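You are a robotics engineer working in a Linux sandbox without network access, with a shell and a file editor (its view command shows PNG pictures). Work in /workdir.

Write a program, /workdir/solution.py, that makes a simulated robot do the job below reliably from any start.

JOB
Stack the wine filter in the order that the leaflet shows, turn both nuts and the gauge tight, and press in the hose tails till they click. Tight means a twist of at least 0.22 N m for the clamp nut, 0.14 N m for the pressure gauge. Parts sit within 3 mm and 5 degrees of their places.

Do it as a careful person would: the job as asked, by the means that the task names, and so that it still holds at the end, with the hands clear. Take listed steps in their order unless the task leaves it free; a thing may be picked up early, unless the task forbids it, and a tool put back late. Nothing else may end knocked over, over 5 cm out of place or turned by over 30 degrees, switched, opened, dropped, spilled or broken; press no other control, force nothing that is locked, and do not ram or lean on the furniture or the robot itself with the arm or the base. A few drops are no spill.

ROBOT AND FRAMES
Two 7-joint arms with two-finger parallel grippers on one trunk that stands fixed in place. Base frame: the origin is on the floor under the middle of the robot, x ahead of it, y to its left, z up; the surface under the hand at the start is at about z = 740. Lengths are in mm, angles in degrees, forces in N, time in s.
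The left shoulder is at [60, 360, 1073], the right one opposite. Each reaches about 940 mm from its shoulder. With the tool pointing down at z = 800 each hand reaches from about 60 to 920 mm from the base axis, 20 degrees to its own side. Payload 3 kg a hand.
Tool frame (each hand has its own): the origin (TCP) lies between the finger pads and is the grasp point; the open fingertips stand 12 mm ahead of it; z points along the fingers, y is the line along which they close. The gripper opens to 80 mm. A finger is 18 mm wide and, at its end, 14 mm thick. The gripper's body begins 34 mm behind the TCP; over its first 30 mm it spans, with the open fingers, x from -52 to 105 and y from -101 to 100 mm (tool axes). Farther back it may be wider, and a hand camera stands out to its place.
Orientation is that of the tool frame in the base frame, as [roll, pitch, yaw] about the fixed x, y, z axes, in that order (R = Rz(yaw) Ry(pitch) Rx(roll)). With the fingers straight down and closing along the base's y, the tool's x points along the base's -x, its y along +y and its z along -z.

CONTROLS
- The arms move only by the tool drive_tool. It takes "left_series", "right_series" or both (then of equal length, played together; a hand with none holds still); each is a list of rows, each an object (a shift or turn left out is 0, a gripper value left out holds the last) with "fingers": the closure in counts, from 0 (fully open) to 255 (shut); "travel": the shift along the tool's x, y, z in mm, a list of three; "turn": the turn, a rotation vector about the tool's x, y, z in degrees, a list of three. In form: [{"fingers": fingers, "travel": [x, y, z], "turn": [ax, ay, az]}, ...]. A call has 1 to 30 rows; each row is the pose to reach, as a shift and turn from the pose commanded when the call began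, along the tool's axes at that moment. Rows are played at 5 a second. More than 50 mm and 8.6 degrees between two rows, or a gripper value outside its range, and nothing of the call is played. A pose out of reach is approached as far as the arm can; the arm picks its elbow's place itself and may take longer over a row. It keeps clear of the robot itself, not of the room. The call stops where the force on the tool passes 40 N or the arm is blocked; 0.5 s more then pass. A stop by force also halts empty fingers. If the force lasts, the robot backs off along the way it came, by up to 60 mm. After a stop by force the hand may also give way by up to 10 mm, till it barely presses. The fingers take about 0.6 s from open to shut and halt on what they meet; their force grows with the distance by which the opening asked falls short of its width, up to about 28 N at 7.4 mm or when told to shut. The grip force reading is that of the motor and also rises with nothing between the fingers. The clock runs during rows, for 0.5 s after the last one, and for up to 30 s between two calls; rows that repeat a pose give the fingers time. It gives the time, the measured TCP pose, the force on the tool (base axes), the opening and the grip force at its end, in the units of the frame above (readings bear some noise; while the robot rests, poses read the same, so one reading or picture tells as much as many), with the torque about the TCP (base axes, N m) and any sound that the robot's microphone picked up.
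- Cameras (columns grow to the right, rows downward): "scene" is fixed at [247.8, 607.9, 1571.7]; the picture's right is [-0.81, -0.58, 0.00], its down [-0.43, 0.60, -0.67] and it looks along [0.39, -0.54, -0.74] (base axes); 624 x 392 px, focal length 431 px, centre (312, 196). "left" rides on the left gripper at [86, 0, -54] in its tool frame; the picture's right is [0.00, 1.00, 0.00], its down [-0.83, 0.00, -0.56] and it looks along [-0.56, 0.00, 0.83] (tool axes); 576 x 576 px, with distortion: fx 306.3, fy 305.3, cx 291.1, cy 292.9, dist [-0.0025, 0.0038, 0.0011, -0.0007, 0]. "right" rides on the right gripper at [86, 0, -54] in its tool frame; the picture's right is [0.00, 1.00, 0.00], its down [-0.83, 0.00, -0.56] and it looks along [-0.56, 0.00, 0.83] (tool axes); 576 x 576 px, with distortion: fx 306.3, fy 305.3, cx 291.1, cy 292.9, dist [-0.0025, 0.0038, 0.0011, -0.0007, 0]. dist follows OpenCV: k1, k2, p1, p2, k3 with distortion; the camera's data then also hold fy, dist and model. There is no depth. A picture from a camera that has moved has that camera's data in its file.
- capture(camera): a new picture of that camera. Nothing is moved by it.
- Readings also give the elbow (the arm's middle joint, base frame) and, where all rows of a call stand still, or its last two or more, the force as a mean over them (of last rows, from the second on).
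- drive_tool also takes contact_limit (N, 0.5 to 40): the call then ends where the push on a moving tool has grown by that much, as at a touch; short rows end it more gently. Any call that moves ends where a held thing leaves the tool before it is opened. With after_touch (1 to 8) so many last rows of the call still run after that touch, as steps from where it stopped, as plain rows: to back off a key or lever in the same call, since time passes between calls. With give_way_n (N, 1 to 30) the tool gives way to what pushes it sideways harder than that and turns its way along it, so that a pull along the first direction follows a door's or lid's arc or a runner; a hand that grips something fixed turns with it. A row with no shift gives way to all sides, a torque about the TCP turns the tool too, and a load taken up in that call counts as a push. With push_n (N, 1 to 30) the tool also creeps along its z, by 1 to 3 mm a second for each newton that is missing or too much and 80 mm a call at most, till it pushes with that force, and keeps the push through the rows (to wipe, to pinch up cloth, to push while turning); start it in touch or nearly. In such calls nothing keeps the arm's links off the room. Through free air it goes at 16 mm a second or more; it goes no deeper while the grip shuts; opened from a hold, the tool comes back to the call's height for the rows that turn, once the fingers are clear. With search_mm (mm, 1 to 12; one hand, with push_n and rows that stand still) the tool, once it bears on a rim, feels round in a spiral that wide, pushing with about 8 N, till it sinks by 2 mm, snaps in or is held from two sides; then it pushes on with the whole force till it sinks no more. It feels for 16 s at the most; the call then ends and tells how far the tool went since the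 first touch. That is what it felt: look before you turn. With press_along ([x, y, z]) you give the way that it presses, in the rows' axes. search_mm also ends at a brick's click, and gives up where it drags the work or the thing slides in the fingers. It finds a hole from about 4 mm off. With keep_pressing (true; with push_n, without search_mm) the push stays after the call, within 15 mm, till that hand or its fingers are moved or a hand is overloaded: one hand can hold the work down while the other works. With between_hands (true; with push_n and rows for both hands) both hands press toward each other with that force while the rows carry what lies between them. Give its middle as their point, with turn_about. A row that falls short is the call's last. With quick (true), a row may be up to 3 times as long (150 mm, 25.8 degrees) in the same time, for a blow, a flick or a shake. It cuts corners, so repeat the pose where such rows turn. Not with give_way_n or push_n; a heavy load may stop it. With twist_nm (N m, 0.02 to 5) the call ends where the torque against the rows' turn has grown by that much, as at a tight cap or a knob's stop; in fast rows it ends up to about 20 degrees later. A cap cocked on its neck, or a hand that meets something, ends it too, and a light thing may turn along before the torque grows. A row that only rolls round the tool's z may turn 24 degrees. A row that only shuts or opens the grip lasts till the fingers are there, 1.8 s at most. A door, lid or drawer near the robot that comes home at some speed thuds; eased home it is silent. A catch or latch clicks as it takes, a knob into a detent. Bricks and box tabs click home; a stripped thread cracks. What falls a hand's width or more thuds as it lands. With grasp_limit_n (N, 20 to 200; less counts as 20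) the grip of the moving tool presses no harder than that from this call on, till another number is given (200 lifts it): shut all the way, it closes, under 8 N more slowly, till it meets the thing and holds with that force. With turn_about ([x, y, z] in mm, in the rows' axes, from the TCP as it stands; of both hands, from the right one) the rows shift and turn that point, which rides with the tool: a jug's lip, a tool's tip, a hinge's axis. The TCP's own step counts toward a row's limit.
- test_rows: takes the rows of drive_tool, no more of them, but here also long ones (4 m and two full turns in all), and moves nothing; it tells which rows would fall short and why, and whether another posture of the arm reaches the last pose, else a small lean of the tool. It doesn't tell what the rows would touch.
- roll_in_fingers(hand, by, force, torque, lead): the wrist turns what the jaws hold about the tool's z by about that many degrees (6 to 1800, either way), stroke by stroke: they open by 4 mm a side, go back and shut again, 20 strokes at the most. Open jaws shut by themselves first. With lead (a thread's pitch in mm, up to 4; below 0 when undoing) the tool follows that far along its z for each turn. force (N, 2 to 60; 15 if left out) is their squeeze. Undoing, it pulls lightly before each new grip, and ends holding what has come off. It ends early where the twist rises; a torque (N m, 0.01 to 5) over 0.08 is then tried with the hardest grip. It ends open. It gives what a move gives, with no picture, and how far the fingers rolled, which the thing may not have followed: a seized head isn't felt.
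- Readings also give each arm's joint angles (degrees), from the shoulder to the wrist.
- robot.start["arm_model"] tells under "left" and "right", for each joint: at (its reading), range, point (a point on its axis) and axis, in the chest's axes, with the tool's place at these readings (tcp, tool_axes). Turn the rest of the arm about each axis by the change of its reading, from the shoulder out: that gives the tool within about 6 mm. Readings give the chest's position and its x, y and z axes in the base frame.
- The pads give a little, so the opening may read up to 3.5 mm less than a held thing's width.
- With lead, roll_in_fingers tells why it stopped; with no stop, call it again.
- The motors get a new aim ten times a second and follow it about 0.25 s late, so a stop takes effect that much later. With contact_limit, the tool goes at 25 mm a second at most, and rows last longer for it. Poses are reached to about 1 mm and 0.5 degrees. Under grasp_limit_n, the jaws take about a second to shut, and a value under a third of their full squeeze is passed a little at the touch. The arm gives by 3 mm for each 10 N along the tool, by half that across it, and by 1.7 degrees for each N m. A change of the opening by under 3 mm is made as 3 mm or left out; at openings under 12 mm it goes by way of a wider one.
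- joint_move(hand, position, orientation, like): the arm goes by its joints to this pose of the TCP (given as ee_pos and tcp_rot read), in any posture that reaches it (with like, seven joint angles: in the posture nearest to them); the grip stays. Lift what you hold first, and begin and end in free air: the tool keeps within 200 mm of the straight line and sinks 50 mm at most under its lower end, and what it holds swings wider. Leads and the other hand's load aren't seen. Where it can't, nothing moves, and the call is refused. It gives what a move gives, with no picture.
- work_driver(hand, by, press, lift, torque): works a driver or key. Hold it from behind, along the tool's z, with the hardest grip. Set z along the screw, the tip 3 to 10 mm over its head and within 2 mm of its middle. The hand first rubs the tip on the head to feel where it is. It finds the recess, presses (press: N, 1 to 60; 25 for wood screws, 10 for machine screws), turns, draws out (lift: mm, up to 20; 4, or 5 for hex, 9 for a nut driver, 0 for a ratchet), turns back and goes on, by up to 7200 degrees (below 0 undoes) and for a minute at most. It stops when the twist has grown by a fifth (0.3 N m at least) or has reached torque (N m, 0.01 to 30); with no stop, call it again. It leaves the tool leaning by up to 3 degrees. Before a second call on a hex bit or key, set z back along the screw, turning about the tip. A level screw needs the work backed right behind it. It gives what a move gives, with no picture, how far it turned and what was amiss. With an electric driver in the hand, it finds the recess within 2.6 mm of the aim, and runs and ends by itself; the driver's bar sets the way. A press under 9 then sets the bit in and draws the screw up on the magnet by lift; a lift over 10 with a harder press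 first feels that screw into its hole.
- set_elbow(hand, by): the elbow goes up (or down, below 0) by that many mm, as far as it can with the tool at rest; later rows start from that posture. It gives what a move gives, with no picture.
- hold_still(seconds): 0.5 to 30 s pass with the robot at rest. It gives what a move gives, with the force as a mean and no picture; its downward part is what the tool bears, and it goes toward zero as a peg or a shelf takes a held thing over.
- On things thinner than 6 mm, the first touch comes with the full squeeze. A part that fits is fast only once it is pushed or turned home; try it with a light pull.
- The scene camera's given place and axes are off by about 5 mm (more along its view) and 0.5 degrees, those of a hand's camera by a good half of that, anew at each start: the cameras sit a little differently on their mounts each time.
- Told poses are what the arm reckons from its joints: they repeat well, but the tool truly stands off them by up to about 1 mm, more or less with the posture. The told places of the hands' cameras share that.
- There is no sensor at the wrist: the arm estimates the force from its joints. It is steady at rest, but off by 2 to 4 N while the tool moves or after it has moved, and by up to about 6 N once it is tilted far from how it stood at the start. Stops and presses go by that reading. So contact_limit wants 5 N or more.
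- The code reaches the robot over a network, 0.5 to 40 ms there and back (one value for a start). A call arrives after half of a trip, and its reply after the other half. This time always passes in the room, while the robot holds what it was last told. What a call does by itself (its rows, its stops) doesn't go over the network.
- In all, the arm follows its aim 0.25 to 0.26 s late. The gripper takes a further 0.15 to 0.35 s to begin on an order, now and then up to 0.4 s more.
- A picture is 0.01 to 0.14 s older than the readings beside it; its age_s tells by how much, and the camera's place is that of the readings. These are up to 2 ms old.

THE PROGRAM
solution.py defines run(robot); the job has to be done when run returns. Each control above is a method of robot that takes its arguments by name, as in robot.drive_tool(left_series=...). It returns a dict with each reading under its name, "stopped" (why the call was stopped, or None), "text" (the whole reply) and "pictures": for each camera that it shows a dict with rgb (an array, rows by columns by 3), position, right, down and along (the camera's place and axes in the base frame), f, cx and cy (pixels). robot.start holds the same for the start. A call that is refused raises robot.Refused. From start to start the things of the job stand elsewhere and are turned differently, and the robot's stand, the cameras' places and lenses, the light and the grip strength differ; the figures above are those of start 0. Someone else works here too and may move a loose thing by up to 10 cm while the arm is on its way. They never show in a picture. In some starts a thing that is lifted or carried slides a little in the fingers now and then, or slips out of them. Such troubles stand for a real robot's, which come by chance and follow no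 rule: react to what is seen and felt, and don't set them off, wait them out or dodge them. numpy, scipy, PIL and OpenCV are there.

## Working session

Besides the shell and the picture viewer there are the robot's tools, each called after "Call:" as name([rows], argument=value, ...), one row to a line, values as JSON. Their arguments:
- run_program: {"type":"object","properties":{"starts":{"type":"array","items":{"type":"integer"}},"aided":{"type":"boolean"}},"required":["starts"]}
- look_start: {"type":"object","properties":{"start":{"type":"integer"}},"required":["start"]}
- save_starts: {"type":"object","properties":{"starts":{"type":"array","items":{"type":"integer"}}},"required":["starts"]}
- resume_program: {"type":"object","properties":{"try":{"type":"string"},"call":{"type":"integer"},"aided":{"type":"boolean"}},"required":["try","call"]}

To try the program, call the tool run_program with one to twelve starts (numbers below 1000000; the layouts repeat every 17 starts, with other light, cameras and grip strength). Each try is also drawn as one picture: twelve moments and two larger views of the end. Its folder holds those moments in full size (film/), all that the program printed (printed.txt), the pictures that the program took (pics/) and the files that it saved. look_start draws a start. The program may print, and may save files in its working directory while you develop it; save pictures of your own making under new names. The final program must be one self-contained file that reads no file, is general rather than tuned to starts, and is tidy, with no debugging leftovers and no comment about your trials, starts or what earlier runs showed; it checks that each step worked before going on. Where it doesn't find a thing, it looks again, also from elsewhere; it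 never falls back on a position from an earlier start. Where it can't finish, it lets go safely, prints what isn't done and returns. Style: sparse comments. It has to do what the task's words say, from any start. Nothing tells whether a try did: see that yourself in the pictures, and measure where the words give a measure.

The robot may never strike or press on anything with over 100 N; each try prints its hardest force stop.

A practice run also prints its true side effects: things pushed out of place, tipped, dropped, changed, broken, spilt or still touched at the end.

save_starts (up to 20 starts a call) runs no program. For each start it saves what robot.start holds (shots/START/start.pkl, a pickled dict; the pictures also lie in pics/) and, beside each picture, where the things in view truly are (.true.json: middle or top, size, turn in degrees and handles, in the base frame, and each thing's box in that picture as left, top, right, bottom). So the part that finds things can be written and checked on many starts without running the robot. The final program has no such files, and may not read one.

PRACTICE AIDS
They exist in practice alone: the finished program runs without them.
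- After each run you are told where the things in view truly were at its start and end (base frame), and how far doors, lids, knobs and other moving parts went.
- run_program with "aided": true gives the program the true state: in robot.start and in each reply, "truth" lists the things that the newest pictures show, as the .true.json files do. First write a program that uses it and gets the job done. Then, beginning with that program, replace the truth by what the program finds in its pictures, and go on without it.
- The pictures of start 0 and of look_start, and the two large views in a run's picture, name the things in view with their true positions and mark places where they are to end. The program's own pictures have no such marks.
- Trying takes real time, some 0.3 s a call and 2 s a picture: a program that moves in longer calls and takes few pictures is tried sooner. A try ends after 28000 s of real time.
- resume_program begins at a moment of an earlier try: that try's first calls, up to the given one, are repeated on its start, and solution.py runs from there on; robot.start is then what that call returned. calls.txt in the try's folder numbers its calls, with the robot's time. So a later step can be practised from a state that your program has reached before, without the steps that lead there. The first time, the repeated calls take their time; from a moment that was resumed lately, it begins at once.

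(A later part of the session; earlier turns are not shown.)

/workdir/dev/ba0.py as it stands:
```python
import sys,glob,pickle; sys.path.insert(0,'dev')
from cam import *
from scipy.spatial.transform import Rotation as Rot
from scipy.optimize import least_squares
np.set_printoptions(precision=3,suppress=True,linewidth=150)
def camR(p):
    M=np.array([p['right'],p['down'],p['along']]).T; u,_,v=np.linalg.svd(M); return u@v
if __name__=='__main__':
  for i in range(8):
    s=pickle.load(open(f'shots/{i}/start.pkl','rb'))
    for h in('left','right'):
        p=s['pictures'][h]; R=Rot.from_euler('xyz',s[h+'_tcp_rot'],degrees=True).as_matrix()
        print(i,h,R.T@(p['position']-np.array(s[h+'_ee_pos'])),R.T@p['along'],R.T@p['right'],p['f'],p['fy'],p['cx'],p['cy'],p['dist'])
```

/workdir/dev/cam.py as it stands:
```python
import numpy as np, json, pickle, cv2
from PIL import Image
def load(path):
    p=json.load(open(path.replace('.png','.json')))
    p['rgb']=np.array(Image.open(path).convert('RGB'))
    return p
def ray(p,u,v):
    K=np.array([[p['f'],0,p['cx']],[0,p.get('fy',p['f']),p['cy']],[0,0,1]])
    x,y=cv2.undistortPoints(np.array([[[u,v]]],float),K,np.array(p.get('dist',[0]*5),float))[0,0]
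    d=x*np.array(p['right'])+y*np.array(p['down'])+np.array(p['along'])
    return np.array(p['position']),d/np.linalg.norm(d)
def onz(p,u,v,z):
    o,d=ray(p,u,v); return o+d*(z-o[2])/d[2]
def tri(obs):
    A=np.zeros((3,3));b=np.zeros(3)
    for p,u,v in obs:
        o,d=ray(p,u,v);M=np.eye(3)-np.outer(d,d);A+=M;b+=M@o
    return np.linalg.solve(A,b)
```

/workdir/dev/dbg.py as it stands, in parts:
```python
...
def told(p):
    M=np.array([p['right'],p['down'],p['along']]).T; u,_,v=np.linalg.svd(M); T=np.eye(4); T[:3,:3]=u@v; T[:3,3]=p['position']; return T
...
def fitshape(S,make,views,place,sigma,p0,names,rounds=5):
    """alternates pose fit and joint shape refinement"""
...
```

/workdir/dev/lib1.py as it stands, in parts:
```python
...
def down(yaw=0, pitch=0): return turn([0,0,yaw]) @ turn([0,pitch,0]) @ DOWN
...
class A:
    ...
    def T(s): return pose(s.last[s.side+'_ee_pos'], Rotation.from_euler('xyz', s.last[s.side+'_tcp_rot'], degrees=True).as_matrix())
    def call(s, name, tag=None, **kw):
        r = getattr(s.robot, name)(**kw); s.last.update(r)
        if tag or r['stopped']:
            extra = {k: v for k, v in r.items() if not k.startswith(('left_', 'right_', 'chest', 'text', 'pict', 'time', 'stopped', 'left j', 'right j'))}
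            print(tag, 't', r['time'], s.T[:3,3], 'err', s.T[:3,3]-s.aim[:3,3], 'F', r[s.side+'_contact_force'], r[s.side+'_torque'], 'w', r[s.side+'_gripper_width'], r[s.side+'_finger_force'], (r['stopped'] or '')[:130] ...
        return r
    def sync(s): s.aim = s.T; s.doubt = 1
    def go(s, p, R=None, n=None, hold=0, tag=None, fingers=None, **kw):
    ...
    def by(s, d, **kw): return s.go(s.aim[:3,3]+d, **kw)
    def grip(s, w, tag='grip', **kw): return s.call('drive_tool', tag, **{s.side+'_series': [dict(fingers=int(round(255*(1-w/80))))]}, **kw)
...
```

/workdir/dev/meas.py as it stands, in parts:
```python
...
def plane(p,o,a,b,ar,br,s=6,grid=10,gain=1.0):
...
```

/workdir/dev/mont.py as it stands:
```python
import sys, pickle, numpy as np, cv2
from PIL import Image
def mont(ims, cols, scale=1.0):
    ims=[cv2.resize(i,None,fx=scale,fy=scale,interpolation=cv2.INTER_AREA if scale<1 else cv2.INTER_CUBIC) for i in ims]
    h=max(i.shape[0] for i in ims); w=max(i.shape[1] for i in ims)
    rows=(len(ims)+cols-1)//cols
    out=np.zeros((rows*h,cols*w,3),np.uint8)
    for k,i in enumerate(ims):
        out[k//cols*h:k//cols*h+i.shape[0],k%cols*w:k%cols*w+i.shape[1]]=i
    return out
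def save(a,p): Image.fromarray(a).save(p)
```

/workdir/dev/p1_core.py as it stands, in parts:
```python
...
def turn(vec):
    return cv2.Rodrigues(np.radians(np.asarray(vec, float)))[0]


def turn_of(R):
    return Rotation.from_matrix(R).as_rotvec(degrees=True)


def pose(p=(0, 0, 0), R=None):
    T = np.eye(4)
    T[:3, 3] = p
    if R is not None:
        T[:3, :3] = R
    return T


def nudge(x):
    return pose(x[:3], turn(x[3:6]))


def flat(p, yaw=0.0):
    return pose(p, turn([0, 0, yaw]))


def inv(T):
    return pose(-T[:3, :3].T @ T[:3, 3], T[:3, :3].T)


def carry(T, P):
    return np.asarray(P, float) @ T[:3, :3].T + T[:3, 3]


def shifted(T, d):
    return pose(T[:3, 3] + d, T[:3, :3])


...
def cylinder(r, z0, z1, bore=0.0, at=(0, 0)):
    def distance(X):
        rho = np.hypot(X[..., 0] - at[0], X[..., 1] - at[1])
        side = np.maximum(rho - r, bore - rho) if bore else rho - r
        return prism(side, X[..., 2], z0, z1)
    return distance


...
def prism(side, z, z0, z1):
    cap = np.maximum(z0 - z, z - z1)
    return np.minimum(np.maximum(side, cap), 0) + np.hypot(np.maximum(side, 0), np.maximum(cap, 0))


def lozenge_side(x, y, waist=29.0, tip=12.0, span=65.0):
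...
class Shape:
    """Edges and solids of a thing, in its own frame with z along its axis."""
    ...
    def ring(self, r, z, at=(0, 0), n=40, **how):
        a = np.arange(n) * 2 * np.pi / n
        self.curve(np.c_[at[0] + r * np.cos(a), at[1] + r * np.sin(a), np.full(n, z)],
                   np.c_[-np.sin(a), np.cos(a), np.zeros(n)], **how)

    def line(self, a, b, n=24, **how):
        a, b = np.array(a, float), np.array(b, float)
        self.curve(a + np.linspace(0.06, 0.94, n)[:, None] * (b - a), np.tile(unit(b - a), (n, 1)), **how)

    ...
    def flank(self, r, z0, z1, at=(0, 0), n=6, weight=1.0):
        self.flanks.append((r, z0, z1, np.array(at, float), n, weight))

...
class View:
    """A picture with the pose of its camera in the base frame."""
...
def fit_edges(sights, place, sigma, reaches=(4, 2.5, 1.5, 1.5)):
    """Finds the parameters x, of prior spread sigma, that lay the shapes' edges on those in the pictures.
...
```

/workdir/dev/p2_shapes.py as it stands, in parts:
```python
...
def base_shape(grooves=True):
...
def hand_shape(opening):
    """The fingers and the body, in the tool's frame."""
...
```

Call:
run_program(starts=[0])

```text
start 0: the program ran to its end; ended at 68 s after 44 calls; force stops 0; side effects: none; picture: runs/008_start0/film.png
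truly, at the start (base frame, mm): white filter disc middle [601.0, -385.0, 759.0], turned -90.0 degrees; blue filter plate middle [548.0, 311.0, 747.0], turned 15.0 degrees; white filter disc middle [664.0, -350.0, 759.0], turned -90.0 degrees; yellow filter plate middle [762.0, 24.0, 747.0], turned -90.0 degrees; black filter disc middle [601.0, -455.0, 759.0], turned -90.0 degrees; blue filter plate middle [542.0, 131.0, 747.0], turned 38.0 degrees; brown filter disc middle [601.0, -315.0, 759.0], turned -90.0 degrees; yellow filter plate middle [731.0, 376.0, 747.0], turned -104.0 degrees; brown filter disc middle [664.0, -420.0, 759.0], turned -90.0 degrees; head plate middle [796.0, -181.0, 753.0], turned -95.0 degrees; spacer middle [742.0, -420.0, 753.0], turned -162.0 degrees; spacer middle [854.0, -355.0, 748.0], turned 146.0 degrees; clamp nut middle [616.0, -611.0, 750.0], turned 69.0 degrees; clamp nut middle [508.0, -421.0, 750.0], turned -66.0 degrees; pressure gauge middle [746.0, -517.0, 760.0], turned 180.0 degrees; red hose tail middle [520.0, -287.0, 751.0], turned 16.0 degrees
truly, at the end (base frame, mm): white filter disc middle [601.0, -385.0, 759.0], turned -90.0 degrees; blue filter plate middle [548.0, 311.0, 747.0], turned 15.0 degrees; white filter disc middle [664.0, -350.0, 759.0], turned -90.0 degrees; yellow filter plate middle [762.0, 24.0, 747.0], turned -90.0 degrees; black filter disc middle [601.0, -455.0, 759.0], turned -90.0 degrees; blue filter plate middle [542.0, 131.0, 747.0], turned 38.0 degrees; brown filter disc middle [601.0, -315.0, 759.0], turned -90.0 degrees; yellow filter plate middle [731.0, 376.0, 747.0], turned -104.0 degrees; brown filter disc middle [664.0, -420.0, 759.0], turned -90.0 degrees; head plate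 middle [796.0, -181.0, 753.0], turned -95.0 degrees; spacer middle [742.0, -420.0, 753.0], turned -162.0 degrees; spacer middle [854.0, -355.0, 748.0], turned 146.0 degrees; clamp nut middle [616.0, -611.0, 750.0], turned 69.0 degrees; clamp nut middle [508.0, -421.0, 750.0], turned -66.0 degrees; pressure gauge middle [746.0, -517.0, 760.0], turned 180.0 degrees; red hose tail middle [520.0, -287.0, 751.0], turned 16.0 degrees
right 0 0 [ 86.01   1.2  -53.35] [-0.01  1.2  -0.65] [ 0.06 -0.   -0.03]
right 45 0 [ 85.16   0.88 -53.05] [-0.02  1.21 -0.95] [ 0.13  0.05 -0.04]
right 90 0 [ 85.09  -0.45 -53.45] [ 0.45  0.91 -0.55] [ 0.11  0.13 -0.04]
right 135 0 [ 85.33  -1.41 -53.45] [ 0.52  1.48 -0.55] [-0.05  0.2  -0.04]
right 180 0 [ 86.59  -0.91 -53.65] [ 0.59  0.91 -0.35] [-0.06  0.15 -0.11]
right 90 -25 [ 85.42  -0.3  -53.15] [ 0.3   0.89 -0.52] [ 0.03  0.16 -0.03]
right 40 -30 [ 85.8    0.84 -53.12] [-0.07  1.04 -0.67] [ 0.1   0.05 -0.05]
right 0 -45 [ 86.38   1.37 -53.65] [-0.03  1.37 -0.52] [ 0.04  0.   -0.02]
right -45 -25 [ 86.81   0.84 -53.61] [ 0.19  0.99 -0.7 ] [-0.07 -0.09  0.05]
right -70 0 [ 87.11   0.6  -53.3 ] [ 0.19  1.25 -0.7 ] [-0.11 -0.02 -0.06]
right 0 0 [ 85.9    1.64 -53.7 ] [ 0.1   1.64 -0.3 ] [-0.    0.01 -0.09]
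left 0 0 [ 84.1   0.2 -54.2] [1.9 0.2 0.2] [0.01 0.   0.01]
left -45 0 [ 84.5    1.54 -53.89] [ 2.16  0.04 -0.1 ] [-0.1  -0.02 -0.04]
left -90 0 [ 86.48   2.25 -54.25] [2.24 0.5  0.25] [-0.13 -0.04 -0.06]
left -135 0 [ 87.8    1.37 -54.06] [2.24 0.3  0.05] [-0.12  0.07  0.01]
left -90 -25 [ 86.21   2.76 -54.33] [2.76 0.34 0.2 ] [-0.11  0.   -0.01]
left -40 -30 [ 85.04   1.48 -53.31] [ 1.85  0.37 -0.11] [-0.02 -0.06  0.02]
left 0 -45 [ 84.47   0.17 -52.6 ] [2.07 0.17 0.08] [0.06 0.05 0.02]
left 40 -25 [ 84.58  -1.12 -52.95] [ 2.04  0.25 -0.34] [0.04 0.09 0.04]
left 60 0 [ 84.83  -1.59 -53.8 ] [ 1.96  0.22 -0.2 ] [ 0.05  0.11 -0.01]
left 0 0 [ 84.01   0.   -54.05] [ 1.99 -0.    0.05] [ 0.05 -0.   -0.01]
```

```bash
cd /workdir; cat > dev/an1.py <<'E'
from dbg import *
exec(open('/workdir/dev/p1_core.py').read()+open('/workdir/dev/p2_shapes.py').read())
from scipy.optimize import least_squares
st,log=pickle.load(open('runs/008_start0/log.pkl','rb'))
MOUNT=pose([86,0,-54],np.array([[0,1,0],[-0.8276,0,-0.5613],[-0.5613,0,0.8276]]).T)
sh=base_shape()
for side in('right','left'):
    G=[g for g in log if g['side']==side]
    for g in G:
        g['v']=v=View(g['pic'],g['T']@MOUNT); B=flat([663.2,-50,740.])
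        bl=[(hand_shape(80),inv(MOUNT))]
        for rs in ((9,6,4,3),(3,2,1.5,1.5)):
            x,sd,met=fit_edges([(v,sh,bl)],lambda x:[inv(v.T)@B@nudge(x)],[3,3,3,.5,.5,.5],rs); B=B@nudge(x)
        g['C']=inv(v.T)@B; g['sd']=sd; g['met']=met[0]
    for name in('tool','cam','mean'):
        def src(g):
            if name=='tool': return g['T']@MOUNT
            if name=='cam': return told(g['pic'])
            return pose((told(g['pic'])[:3,3]+(g['T']@MOUNT)[:3,3])/2,told(g['pic'])[:3,:3])
        def res(x):
            B=flat([663.2,-50,740])@nudge(x[6:12]); o=[]
            for g in G:
                s=src(g); s=pose(s[:3,3],turn(x[12:15])@s[:3,:3])
                E=inv(B)@s@nudge(x[:6])@g['C']; o.append(np.r_[carry(E,[-20,0,60])-[-20,0,60],turn_of(E[:3,:3])*3])
            return np.r_[np.concatenate(o),x[12:15]*(1 if name!='tool' else 100)]
        r=least_squares(res,np.zeros(15)); e=r.fun[:-3].reshape(-1,6)/[1,1,1,3,3,3]
        print(side,name,r.x,'\n   std',e.std(0))
        if name=='tool': print(np.c_[e,[g['met'] for g in G]])
    print(np.mean([g['sd'] for g in G],0))
E
time python3 dev/an1.py
```

```text
right tool [-0.08  0.24  0.19 -0.02  0.23 -0.18 -0.48  1.11  1.44  0.05  0.01  0.03 -0.    0.   -0.  ] 
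   std [0.15 0.14 0.35 0.11 0.11 0.04]
[[ 0.19 -0.11  0.16 -0.03 -0.15 -0.02  0.87]
 [ 0.17 -0.11  0.4  -0.11 -0.11 -0.03  0.88]
 [-0.11 -0.04  0.21 -0.12 -0.04 -0.01  0.85]
 [ 0.04 -0.12  0.31  0.03 -0.07 -0.02  0.85]
 [-0.06 -0.17 -0.38 -0.07  0.12  0.04  0.86]
 [ 0.03  0.04 -0.12  0.2  -0.   -0.02  0.8 ]
 [ 0.03 -0.07  0.51 -0.15  0.15 -0.    0.85]
 [ 0.11  0.33  0.09  0.07  0.16  0.03  0.83]
 [-0.32  0.07 -0.54  0.05  0.14 -0.08  0.86]
 [-0.2   0.07 -0.11 -0.06 -0.09  0.03  0.83]
 [ 0.1   0.1  -0.53  0.19 -0.11  0.08  0.88]]
right cam [ 0.1   0.35  0.36  0.04  0.22 -0.18 -0.3   1.8   0.72 -0.06  0.03 -0.07 -0.08 -0.05 -0.1 ] 
   std [0.11 0.19 0.22 0.09 0.11 0.02]
right mean [ 0.01  0.3   0.27  0.04  0.24 -0.19 -0.4   1.3   1.06 -0.04  0.02 -0.02 -0.06 -0.05 -0.07] 
   std [0.1  0.14 0.26 0.09 0.11 0.02]
[0.19 0.19 0.34 0.15 0.16 0.1 ]
left tool [-1.36  0.18  2.72  0.08  0.23  0.   -0.26  0.08  1.79 -0.02  0.04 -0.04 -0.    0.   -0.  ] 
   std [0.13 0.16 0.17 0.05 0.15 0.04]
[[ 0.13  0.13  0.06  0.01 -0.03 -0.02  0.82]
 [-0.07  0.34 -0.01  0.1  -0.13  0.02  0.84]
 [ 0.01 -0.11  0.03  0.01  0.02  0.05  0.83]
 [-0.22 -0.19 -0.11  0.03  0.04 -0.04  0.85]
 [-0.09  0.03 -0.41 -0.09  0.02  0.07  0.77]
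 [ 0.1   0.04 -0.1  -0.02  0.07 -0.04  0.79]
 [ 0.02  0.12  0.11  0.    0.28  0.04  0.69]
 [-0.01 -0.09  0.22 -0.04  0.13 -0.03  0.81]
 [ 0.23 -0.19  0.21 -0.01 -0.11 -0.04  0.82]
 [-0.11 -0.08  0.   -0.   -0.29 -0.    0.8 ]]
left cam [-1.32  0.19  2.93  0.14  0.22 -0.04  1.92  0.18  1.66 -0.02  0.04 -0.09  0.04 -0.07 -0.09] 
   std [0.13 0.08 0.16 0.04 0.16 0.02]
left mean [-1.3   0.13  2.86  0.14  0.22 -0.03  0.81 -0.03  1.68 -0.06  0.04 -0.09  0.01 -0.07 -0.08] 
   std [0.1  0.07 0.11 0.04 0.16 0.02]
[0.21 0.21 0.34 0.15 0.17 0.11]
real	0m2.657s
user	0m2.382s
sys	0m0.225s
```

```bash
cd /workdir; cat > dev/m_base2.py <<'E'
from dbg import *
import p1_core as S
from p1_core import *
st,log=pickle.load(open('runs/008_start0/log.pkl','rb'))
MOUNT=pose([86,0,-54],np.array([[0,1,0],[-0.8276,0,-0.5613],[-0.5613,0,0.8276]]).T)
names='top px py ringr bossr bossz holer zr r1 r2 r3 front half back rodr span rodtop pz recr'.split()
p0=[17,-65,52,17.75,12,30,5.8,27.5,7.5,13.5,19.5,-89.5,94,45,4,65,139,31,24.5]
for side,c0,b0 in(('right',[-0.08,0.24,0.19,-0.02,0.23,-0.18],[662.7,-48.9,740]),('left',[-1.36,0.18,2.72,0.08,0.23,0],[662.9,-49.9,740])):
    V=[View(g['pic'],pose(g['T'][:3,3],(told(g['pic'])@inv(MOUNT))[:3,:3])@MOUNT@nudge(np.array(c0))) for g in log if g['side']==side]
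    def make(p):
        q=dict(zip(names,p)); s=Shape(); g=type('G',(),q)
        for y in (-1,1):
            at=(g.px,y*g.py); s.ring(g.ringr,g.top,at); s.ring(g.bossr,g.bossz,at,30); s.ring(g.holer,g.bossz,at,20)
            s.solids+=[cylinder(g.bossr,g.top,g.bossz,at=at),cylinder(4,20,g.rodtop,at=(0,y*g.span))]
            s.flank(g.rodr,35,g.rodtop-3,(0,y*g.span),20); s.ring(g.rodr-1,g.rodtop,(0,y*g.span),12)
            s.line((g.front,y*g.half,g.top),(g.back,y*g.half,g.top))
        for x in (g.front,g.back): s.line((x,-g.half,g.top),(x,g.half,g.top))
        for r in (g.r1,g.r2,g.r3): s.ring(r,g.zr,dark=True)
        s.ring(g.recr,g.pz)
        s.solids.append(lambda X: prism(np.maximum(lozenge_side(X[...,1],X[...,0]),g.recr-np.hypot(X[...,0],X[...,1])),X[...,2],g.top,g.pz))
        return [s]*len(V)
    def place(x):
        B=flat(b0+np.array([x[6],x[7],x[9]]),x[8])
        return [inv(shifted(pose(v.T[:3,3],turn(x[10:13])@v.T[:3,:3]),x[13+3*i:16+3*i])@nudge(x[:6]))@B for i,v in enumerate(V)]
    sig=[3]*3+[.5]*3+[5,5,2,0.01]+[.1]*3+[.15,.15,.15]*len(V)
    x,p=fitshape(S,make,V,place,sig,p0,names)
    print(side,x[:13],x[13:].reshape(-1,3).std(0))
E
time python3 dev/m_base2.py
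cat > dev/e7.py <<'E'
def run(robot):
    L, R = A(robot,'left'), A(robot,'right')
    L.go([400,500,1050], down(20))
    def touch(arm,name,xy,z):
        arm.go([*xy,950],n=4); arm.go([*xy,z+12+8],hold=2)
        arm.by([0,0,-14],n=14,contact_limit=5,tag=name); arm.by([0,0,3]); 
        arm.call('drive_tool',name+' push',**{arm.side+'_series':[dict(travel=[0,0,0])]*12},push_n=5); arm.sync()
        arm.go([*xy,950],n=6)
    for arm,park in((R,[400,-500,1050]),(L,[400,500,1050])):
        arm.go([520,-50,950],down(0),fingers=255)
        for name,xy,z in(('table',(530,-50),740),('deck',(595,-50),757),('recess',(663,-49.5),767),('port',(598,-101),770),('rod',(663,-114),879)):
            touch(arm,name,xy,z)
        arm.go([663,-49.5,950],down(45)); touch(arm,'plate top',(663,-49.5+(0)),771) if arm.grip(40) else 0
        arm.go(park,down(0))
E
cat dev/p1_core.py dev/p2_shapes.py dev/lib1.py dev/e7.py > solution.py
```

```text
rms 0.245 top=17.58(0.24) px=-64.83(0.25) py=51.85(0.20) ringr=17.76(0.07) bossr=11.68(0.06) bossz=30.24(0.23) holer=5.99(0.07) zr=27.68(0.23) r1=7.46(0.05) r2=13.46(0.07) r3=19.44(0.09) front=-89.12(0.35) half=93.56(0.36) back=44.29(0.20) rodr=3.93(0.03) span=64.87(0.25) rodtop=138.73(0.42) pz=30.90(0.26) recr=24.67(0.11)
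right [-0.08 -0.4   0.74  0.    0.04 -0.05 -0.16 -0.17  0.07  0.   -0.03 -0.02 -0.02] [0.14 0.1  0.1 ]
rms 0.245 top=17.61(0.24) px=-65.23(0.26) py=52.14(0.21) ringr=17.71(0.08) bossr=11.92(0.06) bossz=30.19(0.23) holer=5.86(0.07) zr=27.72(0.24) r1=7.47(0.06) r2=13.52(0.07) r3=19.56(0.09) front=-89.91(0.37) half=94.09(0.38) back=44.74(0.22) rodr=3.92(0.03) span=65.24(0.26) rodtop=139.31(0.45) pz=30.79(0.27) recr=24.71(0.12)
left [-0.03 -0.52 -0.35 -0.04  0.01 -0.02  0.12  0.01 -0.03  0.    0.02 -0.03 -0.02] [0.09 0.1  0.05]
real	0m17.526s
user	0m27.068s
sys	0m0.197s
```

Call:
run_program(starts=[0])

```text
start 0: the program ran to its end; ended at 149 s after 81 calls; force stops 2, the hardest at 40 N; side effects: none; picture: runs/009_start0/film.png
truly, at the start (base frame, mm): white filter disc middle [601.0, -385.0, 759.0], turned -90.0 degrees; blue filter plate middle [548.0, 311.0, 747.0], turned 15.0 degrees; white filter disc middle [664.0, -350.0, 759.0], turned -90.0 degrees; yellow filter plate middle [762.0, 24.0, 747.0], turned -90.0 degrees; black filter disc middle [601.0, -455.0, 759.0], turned -90.0 degrees; blue filter plate middle [542.0, 131.0, 747.0], turned 38.0 degrees; brown filter disc middle [601.0, -315.0, 759.0], turned -90.0 degrees; yellow filter plate middle [731.0, 376.0, 747.0], turned -104.0 degrees; brown filter disc middle [664.0, -420.0, 759.0], turned -90.0 degrees; head plate middle [796.0, -181.0, 753.0], turned -95.0 degrees; spacer middle [742.0, -420.0, 753.0], turned -162.0 degrees; spacer middle [854.0, -355.0, 748.0], turned 146.0 degrees; clamp nut middle [616.0, -611.0, 750.0], turned 69.0 degrees; clamp nut middle [508.0, -421.0, 750.0], turned -66.0 degrees; pressure gauge middle [746.0, -517.0, 760.0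], turned 180.0 degrees; red hose tail middle [520.0, -287.0, 751.0], turned 16.0 degrees
truly, at the end (base frame, mm): white filter disc middle [601.0, -385.0, 759.0], turned -90.0 degrees; white filter disc middle [664.0, -350.0, 759.0], turned -90.0 degrees; yellow filter plate middle [762.0, 24.0, 747.0], turned -90.0 degrees; black filter disc middle [601.0, -455.0, 759.0], turned -90.0 degrees; blue filter plate middle [542.0, 131.0, 747.0], turned 38.0 degrees; brown filter disc middle [601.0, -315.0, 759.0], turned -90.0 degrees; yellow filter plate middle [731.0, 376.0, 747.0], turned -104.0 degrees; brown filter disc middle [664.0, -420.0, 759.0], turned -90.0 degrees; head plate middle [796.0, -181.0, 753.0], turned -95.0 degrees; spacer middle [742.0, -420.0, 753.0], turned -162.0 degrees; spacer middle [854.0, -355.0, 748.0], turned 146.0 degrees; clamp nut middle [616.0, -611.0, 750.0], turned 69.0 degrees; clamp nut middle [508.0, -421.0, 750.0], turned -66.0 degrees; pressure gauge middle [746.0, -517.0, 760.0], turned 180.0 degrees; red hose tail middle [520.0, -287.0, 751.0], turned 16.0 degrees; green hose tail middle [859.0, -481.0, 751.0], turned 108.0 degrees
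6 stopped in row 10 (left hand): the force on the tool changed by as much as was asked; the commanded pose now lies on the row's lin {'stops so far': '1, the hardest at 40 N'}
deck push t 100.1 [594.9 -49.9 769.5] err [-0.1  0.1 -3.1] F [-3.0, 4.3, 6.1] [-0.12, -0.06, 0.07] w 0.0 18.9  {'stops so far': '1, the hardest at 40 N'}
None t 104.6 [663.8 -48.9 844.7] err [ 0.8  0.6 57.7] F [-0.2, 1.6, 0.2] [-0.19, 0.06, 0.08] w 0.0 0.0 stopped in row 4 (left hand): the force on the tool passed its limit at 40 N (the readings are from after the stop); the commanded {'stops so far': '2, the hardest at 40 N'}
recess t 105.7 [663.8 -49.3 844.6] err [ 0.8  0.2 13.9] F [-0.7, 2.6, 0.4] [-0.22, -0.02, 0.08] w 0.0 0.0 stopped in row 3 (left hand): the force on the tool changed by as much as was asked; the commanded pose now lies on the row's line {'stops so far': '2, the hardest at 40 N'}
recess push t 109.4 [664.4 -49.5 844.5] err [ 1.4  0.  -3.1] F [0.1, 1.7, 6.0] [0.03, 0.07, 0.04] w 0.0 0.0  {'stops so far': '2, the hardest at 40 N'}
port t 116.5 [ 596.3 -100.3  783.5] err [-1.7  0.7  7.5] F [-1.0, 3.3, 1.0] [-0.28, -0.16, 0.09] w 0.0 0.1 stopped in row 9 (left hand): the force on the tool changed by as much as was asked; the commanded pose now lies on the row's line {'stops so far': '2, the hardest at 40 N'}
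port push t 120.2 [ 596.8 -100.6  783.6] err [-1.2  0.4 -2.9] F [-3.2, 4.2, 5.3] [-0.27, -0.1, -0.01] w 0.0 0.1  {'stops so far': '2, the hardest at 40 N'}
rod t 126.8 [ 663.5 -114.6  891.2] err [ 0.5 -0.6  6.2] F [-1.1, 2.3, 1.5] [-0.25, -0.21, 0.1] w 0.0 0.0 stopped in row 8 (left hand): the force on the tool changed by as much as was asked; the commanded pose now lies on the row's line {'stops so far': '2, the hardest at 40 N'}
rod push t 130.5 [ 663.6 -114.4  891.2] err [ 0.6 -0.4 -3. ] F [-1.9, 3.0, 5.2] [-0.15, -0.06, 0.01] w 0.0 0.0  {'stops so far': '2, the hardest at 40 N'}
grip t 135.1 [663.1 -49.4 948.9] err [ 0.1  0.1 -1.1] F [-0.5, 1.2, 0.9] [-0.03, -0.06, 0.1] w 40.2 0.1  {'stops so far': '2, the hardest at 40 N'}
plate top t 140.4 [662.8 -48.9 784.5] err [-0.2  0.6  7.5] F [-1.3, 4.0, 1.3] [-0.3, -0.16, 0.15] w 40.2 0.0 stopped in row 9 (left hand): the force on the tool changed by as much as was asked; the commanded pose now lies on the row's line {'stops so far': '2, the hardest at 40 N'}
plate top push t 144.1 [662.8 -49.2 784.6] err [-0.2  0.3 -2.9] F [-3.2, 4.8, 5.0] [-0.33, -0.19, 0.15] w 39.4 0.1  {'stops so far': '2, the hardest at 40 N'}
```

```bash
cd /workdir; grep push runs/009_start0/printed.txt | cut -c1-110; python3 - <<'E'
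import sys; sys.path.insert(0,'dev')
from dbg import *
from meas import plane
import json
# hand geometry: right hand at [560,-230,1050]; side view (yaw 0) and front views (yaw -90)
L=lambda n: load(f'runs/004_start0/pics/{n:03d}_left.png')
a=plane(L(6),[560,-230,1050],[-1,0,0],[0,0,1],(-80,120),(-20,180),3,10,1.2)
b=plane(L(10),[560,-230,1050],[-1,0,0],[0,0,1],(-100,100),(-20,180),3,10,1.2)
c=plane(L(10),[560,-230+95,1050],[-1,0,0],[0,0,1],(-50,50),(10,110),6,10,1.2)
save(mont([a,b,c],3),'view/a.png')
E
```

```text
table push t 16.4 [530.3 -50.7 753.1] err [ 0.3 -0.7 -2.8] F [-2.9, -1.6, 5.0] [0.01, -0.03, 0.08] w 0.0 21.6 
deck push t 27.1 [594.7 -49.5 770.1] err [-0.3  0.5 -3. ] F [-1.4, -1.5, 4.5] [0.08, 0.13, 0.08] w 0.0 22.3  
recess push t 36.5 [663.1 -48.9 845.4] err [ 0.1  0.6 -3.1] F [0.8, 0.2, 4.5] [0.13, 0.13, 0.07] w 0.0 0.0  {'
port push t 47.0 [ 597.4 -100.6  784.2] err [-0.6  0.4 -3. ] F [-3.2, -0.9, 5.1] [0.08, 0.01, 0.13] w 0.0 0.0 
rod push t 57.4 [ 663.7 -114.4  891.8] err [ 0.7 -0.4 -3. ] F [-4.1, -1.9, 7.1] [0.12, 0.05, 0.18] w 0.0 0.2  
plate top push t 70.8 [662.7 -49.5 785.3] err [-0.3  0.  -3.1] F [-2.1, -0.8, 4.7] [0.08, 0.1, 0.0] w 39.8 0.1
table push t 89.1 [529.4 -50.8 752.4] err [-0.6 -0.8 -3.2] F [-2.7, 4.8, 5.1] [-0.21, -0.13, 0.02] w 0.0 20.0 
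deck push t 100.1 [594.9 -49.9 769.5] err [-0.1  0.1 -3.1] F [-3.0, 4.3, 6.1] [-0.12, -0.06, 0.07] w 0.0 18.9 
recess push t 109.4 [664.4 -49.5 844.5] err [ 1.4  0.  -3.1] F [0.1, 1.7, 6.0] [0.03, 0.07, 0.04] w 0.0 0.0  {
port push t 120.2 [ 596.8 -100.6  783.6] err [-1.2  0.4 -2.9] F [-3.2, 4.2, 5.3] [-0.27, -0.1, -0.01] w 0.0 0.
rod push t 130.5 [ 663.6 -114.4  891.2] err [ 0.6 -0.4 -3. ] F [-1.9, 3.0, 5.2] [-0.15, -0.06, 0.01] w 0.0 0.0
plate top push t 144.1 [662.8 -49.2 784.6] err [-0.2  0.3 -2.9] F [-3.2, 4.8, 5.0] [-0.33, -0.19, 0.15] w 39.4
```

View /workdir/view/a.png

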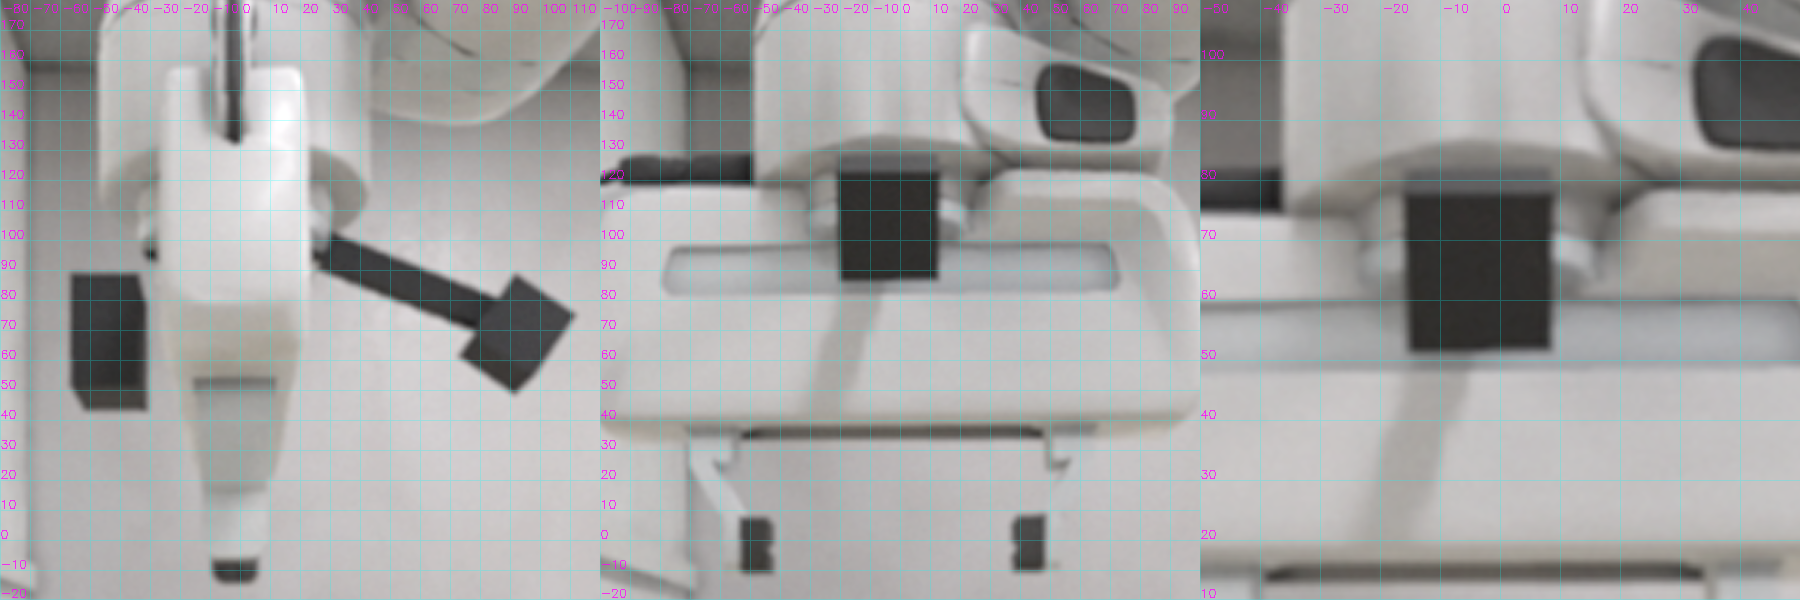

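```bash
cd /workdir; cat > dev/e8.py <<'E'
def run(robot):
    L, R = A(robot,'left'), A(robot,'right'); log=[]
    def view(arm,p,pitch):
        arm.go(p,down(0,pitch),hold=2); pic=robot.capture(camera=arm.side)['pictures'][arm.side]
        log.append(dict(side=arm.side,T=arm.T,pic=pic)); e=np.linalg.norm(arm.T[:3,3]-p)
        if e>3: print('short',p,e)
    view(L,[540,500,1060],12); view(R,[540,-440,1060],12)
    view(R,[760,-440,1040],0); view(R,[740,-130,1040],0); view(R,[540,-110,1060],12); R.go([400,-520,1060],down(0))
    view(L,[760,520,1040],0); view(L,[740,190,1040],0); view(L,[540,170,1060],12)
    pickle.dump((robot.start,log),open('log.pkl','wb'))
E
cat dev/p1_core.py dev/p2_shapes.py dev/lib1.py dev/e8.py > solution.py
```

```text
(no output)
```

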